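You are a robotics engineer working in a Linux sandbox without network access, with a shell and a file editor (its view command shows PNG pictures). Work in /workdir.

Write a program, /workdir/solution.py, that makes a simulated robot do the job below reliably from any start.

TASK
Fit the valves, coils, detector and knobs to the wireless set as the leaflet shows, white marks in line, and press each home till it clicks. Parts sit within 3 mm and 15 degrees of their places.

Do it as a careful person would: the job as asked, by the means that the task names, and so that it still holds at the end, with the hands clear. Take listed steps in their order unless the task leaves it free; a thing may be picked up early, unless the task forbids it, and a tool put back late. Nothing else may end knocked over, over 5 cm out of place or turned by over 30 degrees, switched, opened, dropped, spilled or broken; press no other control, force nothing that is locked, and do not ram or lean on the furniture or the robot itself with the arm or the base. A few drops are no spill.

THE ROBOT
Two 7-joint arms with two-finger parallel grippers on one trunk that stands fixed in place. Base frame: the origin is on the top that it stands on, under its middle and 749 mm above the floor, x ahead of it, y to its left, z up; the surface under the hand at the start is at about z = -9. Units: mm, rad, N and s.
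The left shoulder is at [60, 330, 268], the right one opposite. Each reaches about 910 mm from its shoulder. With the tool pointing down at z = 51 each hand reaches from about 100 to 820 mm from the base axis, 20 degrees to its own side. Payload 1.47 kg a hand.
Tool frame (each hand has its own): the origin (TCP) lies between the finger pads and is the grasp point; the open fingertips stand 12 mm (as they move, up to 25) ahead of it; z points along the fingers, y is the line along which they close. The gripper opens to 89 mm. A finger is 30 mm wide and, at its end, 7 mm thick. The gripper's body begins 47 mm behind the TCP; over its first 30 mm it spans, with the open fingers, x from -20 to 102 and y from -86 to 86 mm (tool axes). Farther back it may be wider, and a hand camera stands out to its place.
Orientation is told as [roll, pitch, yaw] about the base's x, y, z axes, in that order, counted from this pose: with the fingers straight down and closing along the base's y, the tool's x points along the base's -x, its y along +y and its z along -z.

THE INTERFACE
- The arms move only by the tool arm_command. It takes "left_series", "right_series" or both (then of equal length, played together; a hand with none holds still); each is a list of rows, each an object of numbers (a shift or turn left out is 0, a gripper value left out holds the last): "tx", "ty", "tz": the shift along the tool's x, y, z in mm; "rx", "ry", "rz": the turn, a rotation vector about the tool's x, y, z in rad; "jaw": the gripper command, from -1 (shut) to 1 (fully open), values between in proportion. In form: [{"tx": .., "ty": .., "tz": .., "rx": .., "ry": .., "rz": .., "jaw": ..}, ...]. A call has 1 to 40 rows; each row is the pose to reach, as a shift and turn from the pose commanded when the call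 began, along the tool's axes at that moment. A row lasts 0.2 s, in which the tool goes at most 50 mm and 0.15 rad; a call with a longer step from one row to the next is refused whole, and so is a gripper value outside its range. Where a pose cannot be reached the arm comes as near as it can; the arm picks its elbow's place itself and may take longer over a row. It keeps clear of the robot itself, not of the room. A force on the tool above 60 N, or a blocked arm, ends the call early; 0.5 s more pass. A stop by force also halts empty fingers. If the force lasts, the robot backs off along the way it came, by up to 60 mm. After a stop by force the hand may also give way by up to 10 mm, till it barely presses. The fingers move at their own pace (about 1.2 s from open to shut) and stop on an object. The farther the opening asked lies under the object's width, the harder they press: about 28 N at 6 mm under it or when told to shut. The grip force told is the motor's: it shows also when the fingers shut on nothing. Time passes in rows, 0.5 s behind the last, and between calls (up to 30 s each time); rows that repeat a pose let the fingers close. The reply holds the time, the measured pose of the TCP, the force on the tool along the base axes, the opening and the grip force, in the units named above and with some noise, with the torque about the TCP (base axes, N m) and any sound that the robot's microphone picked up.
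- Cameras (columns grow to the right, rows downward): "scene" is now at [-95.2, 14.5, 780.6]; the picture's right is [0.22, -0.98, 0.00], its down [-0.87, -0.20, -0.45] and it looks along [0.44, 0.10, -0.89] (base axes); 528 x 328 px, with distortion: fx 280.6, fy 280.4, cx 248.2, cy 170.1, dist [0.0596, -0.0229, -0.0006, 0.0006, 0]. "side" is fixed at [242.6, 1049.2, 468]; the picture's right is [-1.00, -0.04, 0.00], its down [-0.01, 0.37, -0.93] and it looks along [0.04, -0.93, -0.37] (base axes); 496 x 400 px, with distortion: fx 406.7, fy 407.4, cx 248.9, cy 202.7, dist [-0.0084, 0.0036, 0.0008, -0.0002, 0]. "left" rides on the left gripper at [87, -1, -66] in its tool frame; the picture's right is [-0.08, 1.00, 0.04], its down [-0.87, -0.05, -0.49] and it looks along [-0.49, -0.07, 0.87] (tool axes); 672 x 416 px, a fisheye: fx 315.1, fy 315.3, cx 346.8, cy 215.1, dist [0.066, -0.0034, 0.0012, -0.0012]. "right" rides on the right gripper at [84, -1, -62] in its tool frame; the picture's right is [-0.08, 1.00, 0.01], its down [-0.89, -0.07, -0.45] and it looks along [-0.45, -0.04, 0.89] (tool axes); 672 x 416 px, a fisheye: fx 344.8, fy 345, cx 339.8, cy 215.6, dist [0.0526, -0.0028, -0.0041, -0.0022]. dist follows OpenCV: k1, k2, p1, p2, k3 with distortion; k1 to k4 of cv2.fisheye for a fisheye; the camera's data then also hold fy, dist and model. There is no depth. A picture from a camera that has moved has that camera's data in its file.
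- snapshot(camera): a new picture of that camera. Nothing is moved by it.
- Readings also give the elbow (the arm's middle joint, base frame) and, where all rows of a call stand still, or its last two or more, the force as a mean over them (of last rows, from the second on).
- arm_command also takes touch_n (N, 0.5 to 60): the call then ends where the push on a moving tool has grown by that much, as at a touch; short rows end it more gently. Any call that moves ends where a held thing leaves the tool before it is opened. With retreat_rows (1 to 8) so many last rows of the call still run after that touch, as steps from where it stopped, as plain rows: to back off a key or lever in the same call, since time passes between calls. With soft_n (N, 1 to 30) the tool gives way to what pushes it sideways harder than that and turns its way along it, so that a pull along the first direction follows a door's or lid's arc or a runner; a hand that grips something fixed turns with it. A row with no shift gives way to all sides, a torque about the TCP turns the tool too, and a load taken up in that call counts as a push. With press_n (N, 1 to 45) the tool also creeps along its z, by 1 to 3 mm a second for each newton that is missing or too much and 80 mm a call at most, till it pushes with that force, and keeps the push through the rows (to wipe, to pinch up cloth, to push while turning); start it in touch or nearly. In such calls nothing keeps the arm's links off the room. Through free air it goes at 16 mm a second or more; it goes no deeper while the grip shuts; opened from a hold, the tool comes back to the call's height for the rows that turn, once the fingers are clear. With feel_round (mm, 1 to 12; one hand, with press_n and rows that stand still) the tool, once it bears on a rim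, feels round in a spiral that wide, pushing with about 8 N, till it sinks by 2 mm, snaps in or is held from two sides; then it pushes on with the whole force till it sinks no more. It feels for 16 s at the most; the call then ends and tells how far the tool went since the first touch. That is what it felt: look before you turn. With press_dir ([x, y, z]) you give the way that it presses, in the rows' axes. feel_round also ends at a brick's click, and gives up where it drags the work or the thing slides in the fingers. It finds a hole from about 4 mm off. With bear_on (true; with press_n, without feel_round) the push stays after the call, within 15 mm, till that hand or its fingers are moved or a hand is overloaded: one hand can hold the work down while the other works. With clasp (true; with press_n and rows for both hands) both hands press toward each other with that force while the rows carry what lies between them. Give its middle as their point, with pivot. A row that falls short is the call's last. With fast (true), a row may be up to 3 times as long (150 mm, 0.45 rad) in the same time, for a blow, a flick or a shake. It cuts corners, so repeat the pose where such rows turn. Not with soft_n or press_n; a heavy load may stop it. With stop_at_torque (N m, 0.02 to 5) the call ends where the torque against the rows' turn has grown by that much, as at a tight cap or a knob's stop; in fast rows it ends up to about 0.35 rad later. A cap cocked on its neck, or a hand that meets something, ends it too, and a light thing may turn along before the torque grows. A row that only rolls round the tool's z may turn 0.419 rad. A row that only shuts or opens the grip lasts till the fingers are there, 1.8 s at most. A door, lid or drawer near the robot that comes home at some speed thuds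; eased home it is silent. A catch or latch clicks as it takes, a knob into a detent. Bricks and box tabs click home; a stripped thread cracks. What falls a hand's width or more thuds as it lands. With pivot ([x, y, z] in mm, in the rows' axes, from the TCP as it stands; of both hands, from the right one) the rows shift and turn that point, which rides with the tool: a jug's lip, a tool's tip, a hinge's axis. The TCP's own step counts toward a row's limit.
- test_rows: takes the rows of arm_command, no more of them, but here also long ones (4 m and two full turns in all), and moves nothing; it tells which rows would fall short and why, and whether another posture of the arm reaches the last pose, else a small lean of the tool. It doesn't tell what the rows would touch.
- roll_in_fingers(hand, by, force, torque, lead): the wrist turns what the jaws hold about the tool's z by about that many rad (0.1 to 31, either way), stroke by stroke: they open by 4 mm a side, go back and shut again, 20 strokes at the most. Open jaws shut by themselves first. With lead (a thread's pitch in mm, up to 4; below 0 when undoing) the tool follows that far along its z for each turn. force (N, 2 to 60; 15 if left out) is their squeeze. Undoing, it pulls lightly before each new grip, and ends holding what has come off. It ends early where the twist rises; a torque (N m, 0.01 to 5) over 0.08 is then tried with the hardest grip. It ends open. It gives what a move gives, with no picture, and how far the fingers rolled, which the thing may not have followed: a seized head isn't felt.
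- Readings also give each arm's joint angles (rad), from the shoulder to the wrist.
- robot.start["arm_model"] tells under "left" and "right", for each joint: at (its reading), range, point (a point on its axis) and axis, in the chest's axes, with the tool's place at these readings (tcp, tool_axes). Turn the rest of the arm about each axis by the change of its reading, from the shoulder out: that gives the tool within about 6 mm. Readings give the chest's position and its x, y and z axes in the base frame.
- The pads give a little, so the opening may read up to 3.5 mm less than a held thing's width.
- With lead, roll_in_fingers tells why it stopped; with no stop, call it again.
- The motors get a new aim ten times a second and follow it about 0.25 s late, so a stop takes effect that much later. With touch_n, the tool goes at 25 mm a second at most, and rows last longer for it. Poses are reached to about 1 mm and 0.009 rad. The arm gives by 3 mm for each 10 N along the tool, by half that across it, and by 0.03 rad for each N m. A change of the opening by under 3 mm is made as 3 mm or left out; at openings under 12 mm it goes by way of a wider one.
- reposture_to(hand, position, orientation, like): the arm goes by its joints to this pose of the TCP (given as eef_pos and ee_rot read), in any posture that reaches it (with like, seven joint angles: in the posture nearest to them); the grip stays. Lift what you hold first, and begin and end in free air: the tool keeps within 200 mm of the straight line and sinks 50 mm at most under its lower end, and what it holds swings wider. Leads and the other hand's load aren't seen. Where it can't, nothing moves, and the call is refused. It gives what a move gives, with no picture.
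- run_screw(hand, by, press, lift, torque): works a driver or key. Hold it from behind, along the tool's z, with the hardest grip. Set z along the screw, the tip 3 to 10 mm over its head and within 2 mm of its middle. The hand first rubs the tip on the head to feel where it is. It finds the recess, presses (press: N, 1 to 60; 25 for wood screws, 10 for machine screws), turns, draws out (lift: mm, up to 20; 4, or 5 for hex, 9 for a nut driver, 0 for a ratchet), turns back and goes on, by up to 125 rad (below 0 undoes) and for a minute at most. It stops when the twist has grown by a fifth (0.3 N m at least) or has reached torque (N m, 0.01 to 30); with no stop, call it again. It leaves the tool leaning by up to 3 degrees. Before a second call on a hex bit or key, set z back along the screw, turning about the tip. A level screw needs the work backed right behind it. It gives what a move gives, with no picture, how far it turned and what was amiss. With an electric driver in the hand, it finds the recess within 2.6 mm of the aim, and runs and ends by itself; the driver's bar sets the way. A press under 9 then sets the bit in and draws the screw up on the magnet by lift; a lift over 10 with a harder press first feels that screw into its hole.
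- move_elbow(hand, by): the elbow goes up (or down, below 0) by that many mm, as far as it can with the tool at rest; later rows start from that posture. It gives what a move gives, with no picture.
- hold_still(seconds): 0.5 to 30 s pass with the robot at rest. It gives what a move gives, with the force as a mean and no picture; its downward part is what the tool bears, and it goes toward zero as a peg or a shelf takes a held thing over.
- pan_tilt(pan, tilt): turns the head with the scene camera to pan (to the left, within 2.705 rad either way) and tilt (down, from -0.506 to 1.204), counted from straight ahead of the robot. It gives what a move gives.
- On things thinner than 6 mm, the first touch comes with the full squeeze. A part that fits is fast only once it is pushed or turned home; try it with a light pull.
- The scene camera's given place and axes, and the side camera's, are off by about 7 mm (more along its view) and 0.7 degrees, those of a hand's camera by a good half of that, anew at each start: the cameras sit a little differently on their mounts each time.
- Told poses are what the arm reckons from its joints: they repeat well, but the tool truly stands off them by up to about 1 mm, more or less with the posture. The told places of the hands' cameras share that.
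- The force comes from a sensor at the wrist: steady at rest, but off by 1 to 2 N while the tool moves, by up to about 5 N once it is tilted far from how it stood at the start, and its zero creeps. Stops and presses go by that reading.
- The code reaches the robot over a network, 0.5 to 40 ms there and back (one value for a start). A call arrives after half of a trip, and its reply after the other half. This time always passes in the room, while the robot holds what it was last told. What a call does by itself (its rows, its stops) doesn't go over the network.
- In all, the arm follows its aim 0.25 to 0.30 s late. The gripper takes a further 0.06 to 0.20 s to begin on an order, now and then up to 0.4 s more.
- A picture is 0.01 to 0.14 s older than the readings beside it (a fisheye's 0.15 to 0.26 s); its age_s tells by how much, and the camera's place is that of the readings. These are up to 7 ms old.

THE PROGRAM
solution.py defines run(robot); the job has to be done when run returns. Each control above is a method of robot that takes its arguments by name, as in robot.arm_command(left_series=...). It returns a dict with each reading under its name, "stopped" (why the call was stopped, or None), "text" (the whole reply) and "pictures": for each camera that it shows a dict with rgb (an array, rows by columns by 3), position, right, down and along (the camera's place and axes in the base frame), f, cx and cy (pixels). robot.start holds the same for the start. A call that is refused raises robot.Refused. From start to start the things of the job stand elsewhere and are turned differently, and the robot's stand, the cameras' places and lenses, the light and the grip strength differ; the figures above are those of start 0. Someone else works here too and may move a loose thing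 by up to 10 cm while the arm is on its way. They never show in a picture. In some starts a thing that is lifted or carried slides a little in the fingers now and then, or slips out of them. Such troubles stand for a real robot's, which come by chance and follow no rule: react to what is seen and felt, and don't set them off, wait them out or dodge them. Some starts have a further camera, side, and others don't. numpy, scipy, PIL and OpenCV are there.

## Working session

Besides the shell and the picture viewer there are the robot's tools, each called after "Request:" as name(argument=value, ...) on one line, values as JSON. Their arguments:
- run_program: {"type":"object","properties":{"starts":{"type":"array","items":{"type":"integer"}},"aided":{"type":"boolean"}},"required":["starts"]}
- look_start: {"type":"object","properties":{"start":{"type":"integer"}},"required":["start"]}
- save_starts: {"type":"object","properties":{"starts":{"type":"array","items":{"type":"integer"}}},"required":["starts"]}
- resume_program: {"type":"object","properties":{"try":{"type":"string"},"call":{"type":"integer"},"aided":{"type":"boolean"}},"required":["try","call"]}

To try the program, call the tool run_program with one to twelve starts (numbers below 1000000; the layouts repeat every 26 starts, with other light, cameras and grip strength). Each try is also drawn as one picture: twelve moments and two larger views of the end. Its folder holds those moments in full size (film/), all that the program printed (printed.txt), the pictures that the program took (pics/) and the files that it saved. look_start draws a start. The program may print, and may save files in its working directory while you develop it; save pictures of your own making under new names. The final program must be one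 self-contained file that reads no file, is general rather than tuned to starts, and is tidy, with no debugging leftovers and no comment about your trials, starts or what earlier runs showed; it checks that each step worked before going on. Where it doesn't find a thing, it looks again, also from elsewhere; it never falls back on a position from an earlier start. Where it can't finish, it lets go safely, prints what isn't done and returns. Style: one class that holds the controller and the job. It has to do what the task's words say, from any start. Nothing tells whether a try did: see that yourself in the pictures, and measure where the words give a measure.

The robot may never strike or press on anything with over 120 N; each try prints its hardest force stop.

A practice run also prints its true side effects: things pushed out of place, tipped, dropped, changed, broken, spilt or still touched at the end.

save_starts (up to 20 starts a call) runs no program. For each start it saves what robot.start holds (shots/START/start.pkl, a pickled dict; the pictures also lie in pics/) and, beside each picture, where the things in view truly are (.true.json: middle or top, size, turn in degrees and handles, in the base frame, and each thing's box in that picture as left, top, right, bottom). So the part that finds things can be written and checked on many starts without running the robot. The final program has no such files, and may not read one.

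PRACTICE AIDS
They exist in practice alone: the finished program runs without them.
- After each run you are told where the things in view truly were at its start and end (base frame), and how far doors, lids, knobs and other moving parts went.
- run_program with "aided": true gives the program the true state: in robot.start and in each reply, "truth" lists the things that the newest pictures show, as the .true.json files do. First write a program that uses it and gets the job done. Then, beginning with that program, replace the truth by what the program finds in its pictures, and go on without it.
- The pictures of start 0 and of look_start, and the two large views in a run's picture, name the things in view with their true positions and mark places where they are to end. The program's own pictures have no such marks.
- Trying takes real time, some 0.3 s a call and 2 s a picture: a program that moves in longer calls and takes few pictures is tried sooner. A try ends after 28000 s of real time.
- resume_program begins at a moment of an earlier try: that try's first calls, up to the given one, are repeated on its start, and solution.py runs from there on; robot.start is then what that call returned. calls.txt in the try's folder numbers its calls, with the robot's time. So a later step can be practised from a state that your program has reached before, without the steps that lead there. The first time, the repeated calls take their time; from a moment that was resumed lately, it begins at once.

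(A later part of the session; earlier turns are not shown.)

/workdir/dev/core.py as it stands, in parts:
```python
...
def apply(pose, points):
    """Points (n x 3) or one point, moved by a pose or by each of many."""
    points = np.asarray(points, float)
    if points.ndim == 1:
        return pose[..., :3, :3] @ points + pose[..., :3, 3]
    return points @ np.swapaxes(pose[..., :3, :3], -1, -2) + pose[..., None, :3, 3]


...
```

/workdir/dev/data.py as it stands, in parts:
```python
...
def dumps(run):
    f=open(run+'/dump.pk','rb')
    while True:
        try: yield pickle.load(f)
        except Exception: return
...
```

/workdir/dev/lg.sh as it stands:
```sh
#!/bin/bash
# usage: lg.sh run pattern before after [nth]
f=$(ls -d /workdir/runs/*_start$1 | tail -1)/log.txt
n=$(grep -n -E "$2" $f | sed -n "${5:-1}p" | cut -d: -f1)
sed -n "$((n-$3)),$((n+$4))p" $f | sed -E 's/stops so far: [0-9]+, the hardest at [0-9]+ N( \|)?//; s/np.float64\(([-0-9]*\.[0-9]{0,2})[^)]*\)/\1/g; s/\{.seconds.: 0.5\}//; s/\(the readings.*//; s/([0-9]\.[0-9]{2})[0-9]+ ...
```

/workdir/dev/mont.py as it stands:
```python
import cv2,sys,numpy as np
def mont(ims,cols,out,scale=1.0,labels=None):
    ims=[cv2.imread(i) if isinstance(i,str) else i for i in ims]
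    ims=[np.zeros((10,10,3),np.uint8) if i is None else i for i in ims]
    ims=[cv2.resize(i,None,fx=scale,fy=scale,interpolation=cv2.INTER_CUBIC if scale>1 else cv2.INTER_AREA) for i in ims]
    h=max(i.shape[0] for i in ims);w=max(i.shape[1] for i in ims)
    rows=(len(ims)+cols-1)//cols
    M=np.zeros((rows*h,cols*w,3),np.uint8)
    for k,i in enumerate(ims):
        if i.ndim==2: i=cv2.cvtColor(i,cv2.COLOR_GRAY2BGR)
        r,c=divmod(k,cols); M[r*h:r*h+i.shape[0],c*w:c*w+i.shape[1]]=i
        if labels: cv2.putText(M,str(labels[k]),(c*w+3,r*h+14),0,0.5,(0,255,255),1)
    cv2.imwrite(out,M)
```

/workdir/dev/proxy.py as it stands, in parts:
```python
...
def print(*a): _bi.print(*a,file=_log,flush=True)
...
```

```bash
cd /workdir; grep -H "^drag" runs/01[357]_*/log.txt | cut -c1-150; cat dev/t9.py; cat dev/x_drop.py; ls runs | tr '\n' ' '
```

```text
runs/013_start139/log.txt:drag crystal detector [-35.71 114.56   0.  ] -673.1888639984566 [-0.34 -0.   -0.94]
runs/015_start142/log.txt:drag crystal detector [29.56 -5.1  -0.  ] -682.8311781855191 [ 0.  0. -1.]
runs/015_start142/log.txt:drag crystal detector [15.33 25.79  0.  ] -690.2314850550976 [-0.  0. -1.]
runs/015_start142/log.txt:drag purple coil [29.95 -1.71 -0.  ] -666.1317948343446 [ 0.  0. -1.]
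runs/015_start143/log.txt:drag green valve [14.95 26.01  0.  ] -707.0956373908868 [ 0.  0. -1.]
runs/015_start143/log.txt:drag green valve [-15.09 -25.93   0.  ] -705.3638197432923 [ 0.  0. -1.]
runs/015_start143/log.txt:drag green valve [14.89 26.04  0.  ] -703.4829544490485 [-0.  0. -1.]
runs/015_start143/log.txt:drag green valve [-14.93 -26.02   0.  ] -707.7996070998422 [ 0. -0. -1.]
runs/015_start143/log.txt:drag green valve [14.82 26.08  0.  ] -701.5851140297259 [ 0.  0. -1.]
runs/015_start143/log.txt:drag green valve [14.64 26.19  0.  ] -706.7974342825238 [ 0.  0. -1.]
runs/015_start143/log.txt:drag green valve [-14.59 -26.21   0.  ] -704.1702367891534 [-0.01 -0.   -1.  ]
runs/015_start143/log.txt:drag green valve [14.16 26.45  0.  ] -703.4801860262985 [-0. -0. -1.]
runs/015_start143/log.txt:drag green valve [-14.08 -26.49   0.  ] -705.6749486896949 [-0. -0. -1.]
runs/015_start143/log.txt:drag green valve [13.8  26.64  0.  ] -700.605370191058 [-0. -0. -1.]
runs/015_start143/log.txt:drag green valve [13.76 26.66  0.  ] -705.7978271959075 [-0. -0. -1.]
runs/015_start143/log.txt:drag green valve [-13.7  -26.69   0.  ] -702.937244344445 [ 0.01 -0.   -1.  ]
runs/015_start143/log.txt:drag green valve [13.41 26.84  0.  ] -703.0212095061606 [ 0.    0.01 -1.  ]
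runs/015_start143/log.txt:drag green valve [-13.35 -26.87   0.  ] -704.6221874360801 [-0. -0. -1.]
runs/015_start143/log.txt:drag green valve [13.29 26.9   0.  ] -700.974991934605 [ 0.  0. -1.]
runs/015_start143/log.txt:drag green valve [13.13 26.97  0.  ] -705.9078572688823 [-0.  0. -1.]
runs/015_start144/log.txt:drag crystal detector [-13.78 119.21   0.  ] -636.0 [-0.29 -0.16 -0.94]
runs/015_start147/log.txt:drag orange coil [-22.73 -19.58   0.  ] -710.6636307743364 [-0.32 -0.55 -0.77]
runs/015_start151/log.txt:drag purple coil [-13.71 -26.68   0.  ] -687.446029879186 [-0.3   0.17 -0.94]
runs/015_start151/log.txt:drag blue valve [-35.94 -48.05   0.  ] -693.1888157063894 [-0. -0. -1.]
runs/015_start152/log.txt:drag blue valve [28.42  9.6   0.  ] -717.6361448280887 [ 0.    0.64 -0.76]
runs/015_start152/log.txt:drag blue valve [  9.48 -28.46   0.  ] -722.4601610762559 [-0.    0.65 -0.76]
runs/015_start153/log.txt:drag orange coil [ 4.33 59.84  0.  ] -666.7769817787844 [-0. -0. -1.]
runs/017_start188/log.txt:drag crystal detector [ 7.13 99.75  0.  ] 21.9 [-0.3  -0.17 -0.94]
runs/017_start188/log.txt:drag purple coil [213.92  51.38   0.  ] 23.6 [-0.65  0.   -0.76]
runs/017_start188/log.txt:drag purple coil [214.05  50.81   0.  ] 23.6 [-0.64  0.01 -0.77]
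runs/017_start188/log.txt:drag purple coil [214.01  51.     0.  ] 23.6 [-0.64  0.   -0.76]
runs/017_start188/log.txt:drag purple coil [213.68  52.33   0.  ] 23.3 [-0.64 -0.   -0.77]
runs/017_start188/log.txt:drag purple coil [213.43  53.36   0.  ] 23.3 [-0.64  0.   -0.77]
runs/017_start188/log.txt:drag purple coil [213.82  51.77   0.  ] 23.3 [-0.64  0.   -0.77]
runs/017_start188/log.txt:drag purple coil [213.63  52.55   0.  ] 23.3 [-0.64  0.   -0.77]
runs/017_start188/log.txt:drag purple coil [213.77  51.98   0.  ] 23.3 [-0.64  0.   -0.77]
runs/017_start188/log.txt:drag purple coil [213.62  52.58   0.  ] 23.3 [-0.64  0.   -0.76]
runs/017_start188/log.txt:drag purple coil [213.55  52.87   0.  ] 23.3 [-0.64 -0.   -0.77]
runs/017_start188/log.txt:drag purple coil [213.87  51.58   0.  ] 23.3 [-0.64  0.   -0.77]
runs/017_start188/log.txt:drag purple coil [213.68  52.35   0.  ] 23.3 [-0.64  0.   -0.77]
runs/017_start188/log.txt:drag purple coil [213.82  51.77   0.  ] 23.3 [-0.64  0.   -0.77]
runs/017_start188/log.txt:drag purple coil [213.71  52.25   0.  ] 23.3 [-0.64 -0.   -0.77]
runs/017_start188/log.txt:drag purple coil [213.69  52.3    0.  ] 23.3 [-0.64  0.   -0.76]
runs/017_start188/log.txt:drag purple coil [213.83  51.72   0.  ] 23.3 [-0.64 -0.   -0.77]
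runs/017_start188/log.txt:drag purple coil [199.39  92.97   0.  ] 22.6 [-0.64 -0.   -0.77]
runs/017_start188/log.txt:drag purple coil [199.4   92.94   0.  ] 22.6 [-0.64  0.   -0.77]
runs/017_start188/log.txt:drag purple coil [199.53  92.66   0.  ] 22.6 [-0.64 -0.   -0.77]
runs/017_start188/log.txt:drag purple coil [200.21  91.19   0.  ] 22.6 [-0.64  0.   -0.77]
runs/017_start188/log.txt:drag purple coil [199.72  92.26   0.  ] 22.6 [-0.64  0.   -0.77]
runs/017_start188/log.txt:drag purple coil [199.17  93.45   0.  ] 22.6 [-0.64 -0.   -0.77]
runs/017_start188/log.txt:drag purple coil [199.33  93.1    0.  ] 22.6 [-0.64  0.   -0.77]
runs/017_start188/log.txt:drag purple coil [199.42  92.92   0.  ] 22.6 [-0.65 -0.   -0.76]
runs/017_start188/log.txt:drag purple coil [199.62  92.47   0.  ] 22.7 [-0.64  0.   -0.77]
runs/017_start188/log.txt:drag purple coil [199.31  93.15   0.  ] 22.6 [-0.64 -0.   -0.76]
runs/017_start188/log.txt:drag purple coil [199.31  93.15   0.  ] 22.6 [-0.64 -0.   -0.77]
runs/017_start188/log.txt:drag purple coil [199.42  92.9    0.  ] 22.6 [-0.64  0.   -0.77]
runs/017_start188/log.txt:drag purple coil [199.25  93.27   0.  ] 22.6 [-0.64 -0.   -0.77]
runs/017_start188/log.txt:drag purple coil [199.57  92.58   0.  ] 22.6 [-0.64 -0.   -0.77]
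runs/017_start188/log.txt:drag purple coil [199.61  92.49   0.  ] 22.6 [-0.64 -0.   -0.76]
runs/017_start188/log.txt:drag purple coil [199.62  92.47   0.  ] 22.6 [-0.64  0.   -0.77]
runs/017_start190/log.txt:drag tuning knob [-100.02  111.79    0.  ] 27.1 [ 0. -0. -1.]
runs/017_start190/log.txt:drag tuning knob [-113.32   98.28    0.  ] 27.1 [-0.  0. -1.]
runs/017_start190/log.txt:drag tuning knob [-22.11  20.28   0.  ] 34.6 [-0. -0. -1.]
runs/017_start190/log.txt:drag tuning knob [-28.43   9.59   0.  ] 34.7 [ 0.  0. -1.]
runs/017_start190/log.txt:drag tuning knob [-27.81  11.25   0.  ] 34.7 [ 0. -0. -1.]
runs/017_start190/log.txt:drag tuning knob [-27.81  11.26   0.  ] 34.7 [ 0. -0. -1.]
runs/017_start190/log.txt:drag tuning knob [-28.52   9.32   0.  ] 34.6 [ 0.  0. -1.]
runs/017_start190/log.txt:drag tuning knob [28.56  9.18  0.  ] 34.7 [ 0.  0. -1.]
runs/017_start190/log.txt:drag tuning knob [-27.6   11.75   0.  ] 34.7 [-0. -0. -1.]
runs/017_start190/log.txt:drag tuning knob [-29.67   4.46   0.  ] 34.7 [-0. -0. -1.]
runs/017_start190/log.txt:drag tuning knob [29.56  5.1   0.  ] 34.7 [ 0. -0. -1.]
runs/017_start190/log.txt:drag tuning knob [27.07 12.94  0.  ] 34.6 [ 0.  0. -1.]
runs/017_start190/log.txt:drag yellow valve [  -8.93 -149.73    0.  ] 27.1 [-0.3  -0.17 -0.94]
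runs/017_start190/log.txt:drag tuning knob [ 14.18 -26.44  -0.  ] 34.0 [ 0.  0. -1.]
runs/017_start190/log.txt:drag tuning knob [-15.39 -25.75  -0.  ] 34.0 [ 0. -0. -1.]
runs/017_start190/log.txt:drag tuning knob [-15.58 -25.64  -0.  ] 34.0 [ 0. -0. -1.]
runs/017_start190/log.txt:drag tuning knob [-29.8   -3.48  -0.  ] 34.0 [-0. -0. -1.]
runs/017_start190/log.txt:drag tuning knob [-27.36  12.31   0.  ] 34.0 [ 0.  0. -1.]
runs/017_start190/log.txt:drag tuning knob [-29.86   2.91   0.  ] 34.0 [ 0.  0. -1.]
runs/017_start190/log.txt:drag tuning knob [-29.88  -2.68   0.  ] 34.0 [ 0.  0. -1.]
runs/017_start190/log.txt:drag tuning knob [-25.93  15.1    0.  ] 34.0 [ 0.  0. -1.]
runs/017_start190/log.txt:drag tuning knob [-29.93   2.02   0.  ] 34.0 [-0.  0. -1.]
runs/017_start190/log.txt:drag tuning knob [-26.32  14.4    0.  ] 34.0 [ 0. -0. -1.]
runs/017_start190/log.txt:drag tuning knob [-27.71  11.49   0.  ] 34.0 [-0.  0. -1.]
runs/017_start190/log.txt:drag tuning knob [-27.19  12.67   0.  ] 34.0 [-0.  0. -1.]
runs/017_start192/log.txt:drag green valve [-219.58   13.65    0.  ] 29.8 [ 0.46 -0.12 -0.88]
runs/017_start192/log.txt:drag blue valve [-146.96  -30.02    0.  ] 33.4 [ 0.56  0.32 -0.77]
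runs/017_start193/log.txt:drag crystal detector [-30.71 146.82   0.  ] 23.6 [ 0.64 -0.   -0.77]
runs/017_start195/log.txt:drag crystal detector [87.21 48.93  0.  ] 20.9 [-0.34  0.33 -0.88]
runs/017_start195/log.txt:drag green valve [ 70.51 208.4    0.  ] 29.0 [-0. -0. -1.]
runs/017_start199/log.txt:drag crystal detector [-14.83  26.08   0.  ] 34.7 [-0.12 -0.46 -0.88]
runs/017_start199/log.txt:drag orange coil [-26.03 -14.92   0.  ] 36.0 [-0.42 -0.7  -0.57]
runs/017_start199/log.txt:drag orange coil [-26.46 -53.85   0.  ] 35.7 [-0.3  -0.17 -0.94]
runs/017_start201/log.txt:drag tuning knob [-4.68 29.63  0.  ] 34.0 [-0.34  0.   -0.94]
runs/017_start201/log.txt:drag tuning knob [-12.51  27.27   0.  ] 34.0 [-0.17 -0.3  -0.94]
runs/017_start201/log.txt:drag tuning knob [ 2.44 29.9   0.  ] 34.0 [-0.34  0.   -0.94]
runs/017_start201/log.txt:drag tuning knob [14.3  26.37  0.  ] 34.0 [-0.17 -0.3  -0.94]
runs/017_start201/log.txt:drag tuning knob [ 8.64 28.73  0.  ] 34.0 [-0.17 -0.3  -0.94]
runs/017_start201/log.txt:drag tuning knob [ 7.86 28.95  0.  ] 34.0 [-0.17 -0.3  -0.94]
runs/017_start201/log.txt:drag tuning knob [ 8.7  28.71  0.  ] 34.0 [-0.17 -0.3  -0.94]
runs/017_start201/log.txt:drag tuning knob [ 7.88 28.95  0.  ] 34.0 [-0.17 -0.3  -0.94]
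runs/017_start201/log.txt:drag tuning knob [ 7.56 29.03  0.  ] 34.0 [-0.17 -0.3  -0.94]
runs/017_start201/log.txt:drag tuning knob [ 7.49 29.05  0.  ] 34.0 [-0.17 -0.3  -0.94]
runs/017_start201/log.txt:drag tuning knob [ 8.17 28.87  0.  ] 34.0 [-0.17 -0.3  -0.94]
runs/017_start201/log.txt:drag tuning knob [ 7.43 29.06  0.  ] 34.0 [-0.17 -0.3  -0.94]
runs/017_start201/log.txt:drag tuning knob [ 7.73 28.99  0.  ] 34.0 [-0.17 -0.3  -0.94]
runs/017_start201/log.txt:drag tuning knob [ 7.45 29.06  0.  ] 34.0 [-0.17 -0.3  -0.94]
runs/017_start201/log.txt:drag crystal detector [  6.85 -59.61  -0.  ] 34.7 [-0.32  0.63 -0.71]
runs/017_start201/log.txt:drag crystal detector [168.52 141.42   0.  ] 23.3 [-0.34  0.34 -0.88]
runs/017_start201/log.txt:drag tuning knob [14.02 26.52  0.  ] 34.0 [-0.17 -0.3  -0.94]
runs/017_start201/log.txt:drag tuning knob [21.07 21.35  0.  ] 34.0 [-0.17 -0.3  -0.94]
runs/017_start201/log.txt:drag tuning knob [ 6.75 29.23  0.  ] 34.0 [-0.17 -0.3  -0.94]
runs/017_start201/log.txt:drag tuning knob [-12.36  27.33   0.  ] 34.0 [-0.17 -0.3  -0.94]
runs/017_start201/log.txt:drag tuning knob [-7.26 29.11  0.  ] 34.0 [-0.17 -0.3  -0.94]
runs/017_start201/log.txt:drag tuning knob [-9.08 28.59  0.  ] 34.0 [-0.17 -0.3  -0.94]
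runs/017_start201/log.txt:drag tuning knob [ 2.66 29.88  0.  ] 34.0 [-0.17 -0.3  -0.94]
runs/017_start201/log.txt:drag tuning knob [25.63 15.59  0.  ] 34.0 [-0.17 -0.3  -0.94]
runs/017_start201/log.txt:drag tuning knob [-11.84  27.57   0.  ] 34.0 [-0.17 -0.3  -0.94]
runs/017_start201/log.txt:drag tuning knob [16.72 24.91  0.  ] 34.0 [-0.17 -0.3  -0.94]
runs/017_start201/log.txt:drag tuning knob [11.13 27.86  0.  ] 34.0 [-0.17 -0.3  -0.94]
from data import *
def one(run):
    D,j=cal_job(run); j.find_all([],j.covers()); true_parts(D,j); o=[]; t0=time.time()
    j.travel=j.set_jaw=j.move=j.rise=lambda *a,**k:None; core.say=print if len(sys.argv)>1 else lambda *a:None
    for p in j.parts:
        s=''
        for k in range(5):
            pl=j.plan_transfer(p)
            if pl.cost>18+9*p.moves and j.drag(p): s+=f'D{pl.cost:.0f}'.replace('inf',''); continue
            if np.isinf(pl.cost): s+='NONE'; break
            s+=f"{pl.hand[0]}{pl.cost:.0f}({pl.dbg[0]})"; p.pose=pl.goal; p.moves+=1
            if pl.final: break
        p.pose=j.seats(p)[0]; p.fitted=True; o.append(s)
    return run[-3:]+' '+' '.join(o).replace('(0)','')+f' t{time.time()-t0:.0f}'
for l in Pool(2).imap(one,[r for r in SURVEYS if len(sys.argv)<2 or r[-3:] in sys.argv]): print(l,flush=True)
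def run(robot):
    global _P
    _P=Proxy(robot); j=WirelessSetJob(_P); j.take_stock(); rng=np.random.default_rng(int(abs(j.deck[0,3])*1000))
    for k,part in enumerate(j.parts):
        try:
            for _ in range(2):
                if not j.held: j.take(part)
            if not j.held: continue
            hand=j.held.hand; grips=inverse(j.held.grip)[None]
            for up in (rng.uniform(10,70),90,140):
                goals=shift(np.r_[rng.normal(0,rng.choice([2,15]),2),part.entry+up])@j.deck@part.seat@turn(np.outer(circle(8 if part.kind in('valve','knob') else 2),Z))
                cost,post=j.grip_costs(hand,part,goals,grips,1)
                if np.isfinite(cost.min()): j.travel(hand,post[cost.argmin(),0]); break
            was=j.tool(hand)@j.held.grip
            j.set_jaw(hand,part.width+14); j.held=None; j.call('hold_still',seconds=2); j.rise(hand,60); part.pose=None
            keep(j,part); near=np.r_[was[:2,3],j.deck[2,3]]; ns=[]
            for ways in (0.1*heading(circle(6))-Z,0.5*heading(deg([30,60,90]))-Z,0.5*heading(-deg([30,60,90]))-Z):
                if j.look_at([hand],near,ways,250): ns.append(_P.n)
            T=[t for t in _P.last_truth if t['name']==part.name]
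            t=min(T,key=lambda t:norm(near-t['centre'])) if T else None
            _pk.dump(('drop',_P.n,k,was,ns,t),_dump); _dump.flush()
            if t:
                j.furniture.append(obstacle('fallen',box(t['centre'],np.array([max(t['size'])]*2+[np.ptp(t['foot_top_z'])]))))
                print('DROP',part.name,round(up),np.subtract(t['centre'],near).round(),t['tilt'],t['foot_top_z'][0]-round(j.deck[2,3]))
            else: print('DROP',part.name,'gone')
        except RuntimeError as e:
            say('TROUBLE',part.name,e); j.back_off()
            if j.held: return
003_start15 004_start15 005_start15 007_start15 008_start10 008_start3 009_start104 009_start105 009_start106 009_start108 009_start109 009_start110 009_start111 009_start112 009_start113 009_start115 009_start116 009_start117 010_start114 010_start118 010_start119 010_start120 010_start121 010_start122 010_start123 010_start124 010_start125 010_start126 010_start127 010_start129 011_start106 011_start111 011_start116 012_start106 012_start116 013_start130 013_start131 013_start132 013_start133 013_start135 013_start137 013_start139 014_start139 015_start142 015_start143 015_start144 015_start145 015_start146 015_start147 015_start148 015_start149 015_start150 015_start151 015_start152 015_start153 016_start157 016_start158 016_start161 016_start165 016_start170 016_start171 016_start176 016_start178 017_start182 017_start183 017_start185 017_start186 017_start188 017_start190 017_start192 017_start193 017_start195 017_start199 017_start200 017_start201 
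```

```bash
cd /workdir; grep -h "^PLAN" runs/01[57]_*/log.txt | awk '$6>11.5' | sed -E 's/ +/ /g' | cut -c1-110 | sort -k6 -n | head -70; grep -h "^DROP" runs/016_*/log.txt | awk '{print $2,$3,$(NF-1)}' | sort | uniq -c | tr '\n' ';' | sed -E 's/ +/ /g'
```

```text
PLAN blue valve right False 12.0 (90, 4.4) [ 727.39 -287.62 9.46] [ 684. -292. -6.15]
PLAN small knob left True 12.1 (30, 10.2) [148.99 304.16 -3.07] [173.82 -95.73 60. ]
PLAN blue valve right False 12.2 (70, 1.6) [ 650.27 -275.26 9.46] [ 684. -292. -6.15]
PLAN crystal detector right False 12.3 (120, 4.7) [138.95 190.08 3.92] [340.29 324.29 3.92]
PLAN blue valve left False 12.7 (90, 7.8) [148.98 28.54 16.42] [ 300. -244. 0.24]
PLAN crystal detector right False 13.0 (120, 4.7) [ 98.45 -174.25 6.31] [340.13 252.13 6.32]
PLAN orange coil left False 13.0 (120, 2.5) [ 98.62 -121.34 6.71] [252. 205.22 6.73]
PLAN orange coil left False 13.4 (117, 5.4) [127.39 -72.53 6.55] [348. 229.24 6.55]
PLAN red valve right False 13.4 (115, 0.1) [ 64.88 -110.21 9.98] [252. 265.32 9.98]
PLAN red valve left False 13.5 (115, 1.8) [198.05 -58.28 14.96] [492. -92.75 14.95]
PLAN red valve left False 13.6 (70, 8.4) [ 99.74 -176.22 13.08] [444. -76. -1.98]
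PLAN blue valve right False 13.7 (25, 6.7) [ 22.6 -448.1 9.2] [ 444. -124. -6.64]
PLAN blue valve right False 13.8 (70, 8.7) [ 174.1 -469.64 9.98] [ 492. -388. -5.42]
PLAN blue valve right False 14.1 (70, 8.9) [ 174.42 -468.94 9.98] [ 492. -388. -5.42]
PLAN blue valve right False 14.3 (90, 9.2) [ 172.73 -468.18 9.96] [ 492. -364. -5.46]
PLAN purple coil left False 14.3 (120, 7.5) [ 60.12 130.71 6.34] [330.73 242.73 6.33]
PLAN crystal detector left False 14.8 (90, 6.7) [ 83.78 230.8 4.74] [468. 298.21 4.74]
PLAN red valve left False 14.8 (70, 9.5) [ 100.15 -176.44 13.09] [444. -76. -1.98]
PLAN purple coil left False 15.1 (117, 7.8) [110.46 194.52 8.4 ] [474.7 218.7 8.39]
PLAN blue valve right False 15.4 (70, 10.3) [ 174.23 -468.93 9.98] [ 492. -388. -5.42]
PLAN blue valve right False 15.5 (90, 10.3) [ 174.14 -469.09 9.98] [ 492. -388. -5.42]
PLAN purple coil right False 15.5 (117, 7.4) [ 98.83 168.98 8.4 ] [492. 211.54 8.39]
PLAN blue valve right False 15.6 (25, 8.6) [ 22.84 -448.07 9.2 ] [ 444. -124. -6.64]
PLAN red valve left False 15.6 (90, 4.2) [ 100.09 -176.52 13.09] [414.49 -46.49 13.09]
PLAN red valve right False 15.8 (115, 0.2) [ 66.39 -111.97 9.96] [156. -70.69 9.95]
PLAN small knob left True 16.1 (30, 13.9) [149.2 304.42 -3.07] [173.82 -95.73 60. ]
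PLAN red valve right False 17.1 (90, 4.5) [ 98.47 -176.98 13.05] [492. 133.73 13.04]
PLAN purple coil left False 17.3 (120, 10.5) [ 60.15 130.79 6.34] [330.73 242.73 6.33]
 1 blue valve 16; 5 blue valve 87; 1 crystal detector 105; 1 crystal detector 86; 6 crystal detector 90; 5 green valve 87; 2 green valve 89; 1 orange coil 0; 1 orange coil 85; 6 orange coil 91; 1 purple coil 124; 1 purple coil 80; 1 purple coil 85; 1 purple coil 89; 2 purple coil 91; 1 red valve 0; 1 red valve 7; 1 red valve 81; 2 red valve 87; 1 red valve 90; 3 small knob 0; 1 small knob 87; 2 small knob 90; 8 tuning knob 0; 2 tuning knob 110; 2 tuning knob 21; 1 tuning knob 22; 1 tuning knob 23; 1 tuning knob 24; 7 yellow valve 87;
```

```bash
cd /workdir/dev; cat > tmp.py <<'E'
from data import *
import re
for run in sorted(glob.glob('/workdir/runs/01[57]_*')):
    L=open(run+'/log.txt').read().splitlines()
    if not any(l.startswith('drag') for l in L): continue
    K=[d for d in dumps(run) if d[0]=='keep']; n=0; seen={}
    for l in L:
        m=re.match(r'  #(\d+)',l)
        if m: n=int(m[1])
        if l.startswith('drag'):
            a=[k for k in K if k[1]<=n][-1]; b=[k for k in K if k[1]>n]
            if not b or b[0][2]!=a[2]: continue
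            seen[a[2]]=seen.get(a[2],0)+1
            if seen[a[2]]>2: continue
            v=[np.array(x.split(),float) for x in re.findall(r'\[([^\]]*)\]',l)]
            p,q=(apply(k[3]['parts'][a[2]]['pose'],14*Z) for k in (a,b[0]))
            print(run[-3:],n,' '.join(l.split()[1:3]),'at',p[:2].round(),'want',v[0][:2].round(),'got',(q-p)[:2].round(),v[1])
E
OMP_NUM_THREADS=1 python3 tmp.py; W=200 ./lg.sh 188 "^drag purple" 3 3
```

```text
142 411 crystal detector at [394. -83.] want [30. -5.] got [30. -7.] [ 0.  0. -1.]
142 420 crystal detector at [424. -89.] want [15. 26.] got [15. 27.] [-0.  0. -1.]
142 494 purple coil at [412.  30.] want [30. -2.] got [30. -3.] [ 0.  0. -1.]
143 637 green valve at [ 449. -105.] want [15. 26.] got [12. 26.] [ 0.  0. -1.]
143 646 green valve at [461. -79.] want [-15. -26.] got [-16. -26.] [ 0.  0. -1.]
144 207 crystal detector at [274. 383.] want [-14. 119.] got [-13. 119.] [-0.29 -0.16 -0.94]
147 395 orange coil at [137. -48.] want [-23. -20.] got [-22. -19.] [-0.32 -0.55 -0.77]
151 332 purple coil at [103. 207.] want [-14. -27.] got [-13. -27.] [-0.3   0.17 -0.94]
151 721 blue valve at [ 488. -254.] want [-36. -48.] got [-25. -48.] [-0. -0. -1.]
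152 772 blue valve at [   8. -446.] want [28. 10.] got [25.  8.] [ 0.    0.64 -0.76]
152 783 blue valve at [  33. -438.] want [  9. -28.] got [ 1. -6.] [-0.    0.65 -0.76]
153 351 orange coil at [150.   1.] want [ 4. 60.] got [ 3. 60.] [-0. -0. -1.]
188 276 crystal detector at [230. 166.] want [  7. 100.] got [  8. 100.] [-0.3  -0.17 -0.94]
188 337 purple coil at [139. 239.] want [214.  51.] got [-0.  0.] [-0.65  0.   -0.76]
188 415 purple coil at [139. 240.] want [214.  51.] got [-0. -0.] [-0.64  0.01 -0.77]
190 194 tuning knob at [446. 566.] want [-100.  112.] got [-10.  12.] [ 0. -0. -1.]
190 269 tuning knob at [437. 577.] want [-113.   98.] got [-107.   87.] [-0.  0. -1.]
190 946 yellow valve at [ 86. -35.] want [  -9. -150.] got [  -8. -149.] [-0.3  -0.17 -0.94]
192 624 green valve at [850.  96.] want [-220.   14.] got [-221.   15.] [ 0.46 -0.12 -0.88]
192 716 blue valve at [ 927. -264.] want [-147.  -30.] got [-149.  -30.] [ 0.56  0.32 -0.77]
193 223 crystal detector at [ 897. -372.] want [-31. 147.] got [-30. 148.] [ 0.64 -0.   -0.77]
195 405 crystal detector at [140. 203.] want [87. 49.] got [84. 49.] [-0.34  0.33 -0.88]
195 729 green valve at [ 449. -104.] want [ 71. 208.] got [ 70. 207.] [-0. -0. -1.]
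199 267 crystal detector at [  91. -189.] want [-15.  26.] got [-7. 13.] [-0.12 -0.46 -0.88]
199 706 orange coil at [137. -47.] want [-26. -15.] got [-25. -14.] [-0.42 -0.7  -0.57]
199 723 orange coil at [112. -62.] want [-26. -54.] got [-26. -53.] [-0.3  -0.17 -0.94]
201 152 tuning knob at [261. 367.] want [-5. 30.] got [ 2. 11.] [-0.34  0.   -0.94]
201 164 tuning knob at [263. 379.] want [-13.  27.] got [-3. -8.] [-0.17 -0.3  -0.94]
201 571 crystal detector at [ 83. 216.] want [  7. -60.] got [  6. -54.] [-0.32  0.63 -0.71]
201 587 crystal detector at [ 89. 161.] want [169. 141.] got [166. 140.] [-0.34  0.34 -0.88]
  #335 drag/touch_top/set_jaw l t508.9 p[142.4, 239.3, 92.5] F[-0.3, 1.5, -1.1] w0.0 g17.8  
  #336 touch_top/move/follow l t511.1 p[143.0, 239.2, 53.0] F[-0.6, 1.8, -0.7] w0.0 g17.4 {'touch_n': 4} 
  #337 touch_top/move/follow l t514.1 p[143.1, 239.0, 37.6] F[-0.5, 1.7, -1.1] w0.0 g17.3 {'touch_n': 3} stopped in row 13 (left hand): TOUCH
drag purple coil [213.92  51.38   0.  ] 23.6 [-0.65  0.   -0.76]
  #338 drag/move/follow l t521.7 p[355.5, 290.6, 18.3] F[-3.8, 1.6, 4.8] w0.0 g17.2 {'press_n': 5} 
  #339 rise/move/follow l t522.6 p[355.7, 291.1, 72.0] F[-0.4, 1.7, -1.3] w0.0 g17.9  
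  #340 travel/<genexpr>/swing l t524.5 p[331.6, 297.7, 119.8] F[0.2, 0.6, -0.2] w0.0 g17.8  
```

```bash
cd /workdir; sed -n '330,340p' runs/017_start188/calls.txt | cut -c1-150; ls dev; grep -n "part.width\|part.waist\|\.grips\b" src/*.py | cut -c1-170
```

```text
330 492.8 s hold_still
331 492.8 s snapshot
332 501.1 s arm_command
333 504.2 s reposture_to
334 507.2 s arm_command
335 508.9 s arm_command
336 511.1 s arm_command
337 514.1 s arm_command
338 521.7 s arm_command
339 522.6 s arm_command
340 524.5 s reposture_to
base0.py
build.py
cam0.py
core.py
data.py
ed.py
kin0.py
lg.sh
log5.pk
m_parts.py
m_set.py
m_set2.py
metro.py
mont.py
par15.pk
par15b.pk
proxy.py
pv.py
rep.pk
self.pk
show.py
sm.sh
t1.py
t10.py
t11.py
t12.py
t13.py
t14.py
t15.py
t16.py
t17.py
t18.py
t19.py
t2.py
t3.py
t4.py
t4b.py
t4c.py
t5.py
t6.py
t7.py
t8.py
t9.py
tblk.py
tdrop.py
tgrip.py
tmem.py
tmp.py
tmp2.py
truth_dump.py
tself.py
tslip.py
tyaw.py
x_drop.py
x_exp.py
x_run.py
x_survey.py
x_true.py
src/b1_things.py:164:        thing.grips = grips_for(thing.model, thing.width, thing.waist, *ways)
src/b2_vision.py:287:    was, pads = view.tool @ grip, (tip_ahead(part.width) - 8) * Z
src/b2_vision.py:299:        share -= np.dot((0.01, 0.15), apart(pose, was, part.waist * Z))
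src/e_motion.py:149:        return hand_balls(part.width + 2 * PLAY, part.width, self.mount[hand])
src/g_plan.py:51:        onward, tools = np.full(len(poses), 18.0), poses[0] @ part.grips.poses
src/g_plan.py:56:            grips = part.grips.poses[fitting]
src/g_plan.py:60:            seating += part.grips.cost[fitting]
src/g_plan.py:83:            (cost,), (postures,) = self.grip_costs(hand, part, part.pose[None], part.grips.poses, LIFT)
src/g_plan.py:86:                found.append((hand, part.grips.poses[good], (cost + part.grips.cost)[good], postures[good]))
src/h_job.py:5:        return abs(self.opening(hand) - part.width) < slack and self.reading[hand + "_gripper_force"] > 3
src/h_job.py:24:        self.set_jaw(hand, part.width + 2 * PLAY)
src/h_job.py:33:            self.set_jaw(hand, part.width - 9)
src/h_job.py:37:            self.set_jaw(hand, part.width + 2 * PLAY)
src/h_job.py:70:        hull, points = apply(part.pose, part.hull), apply(part.pose, np.outer((14, part.waist), Z))
src/h_job.py:113:        self.set_jaw(hand, part.width + 2 * PLAY)
```

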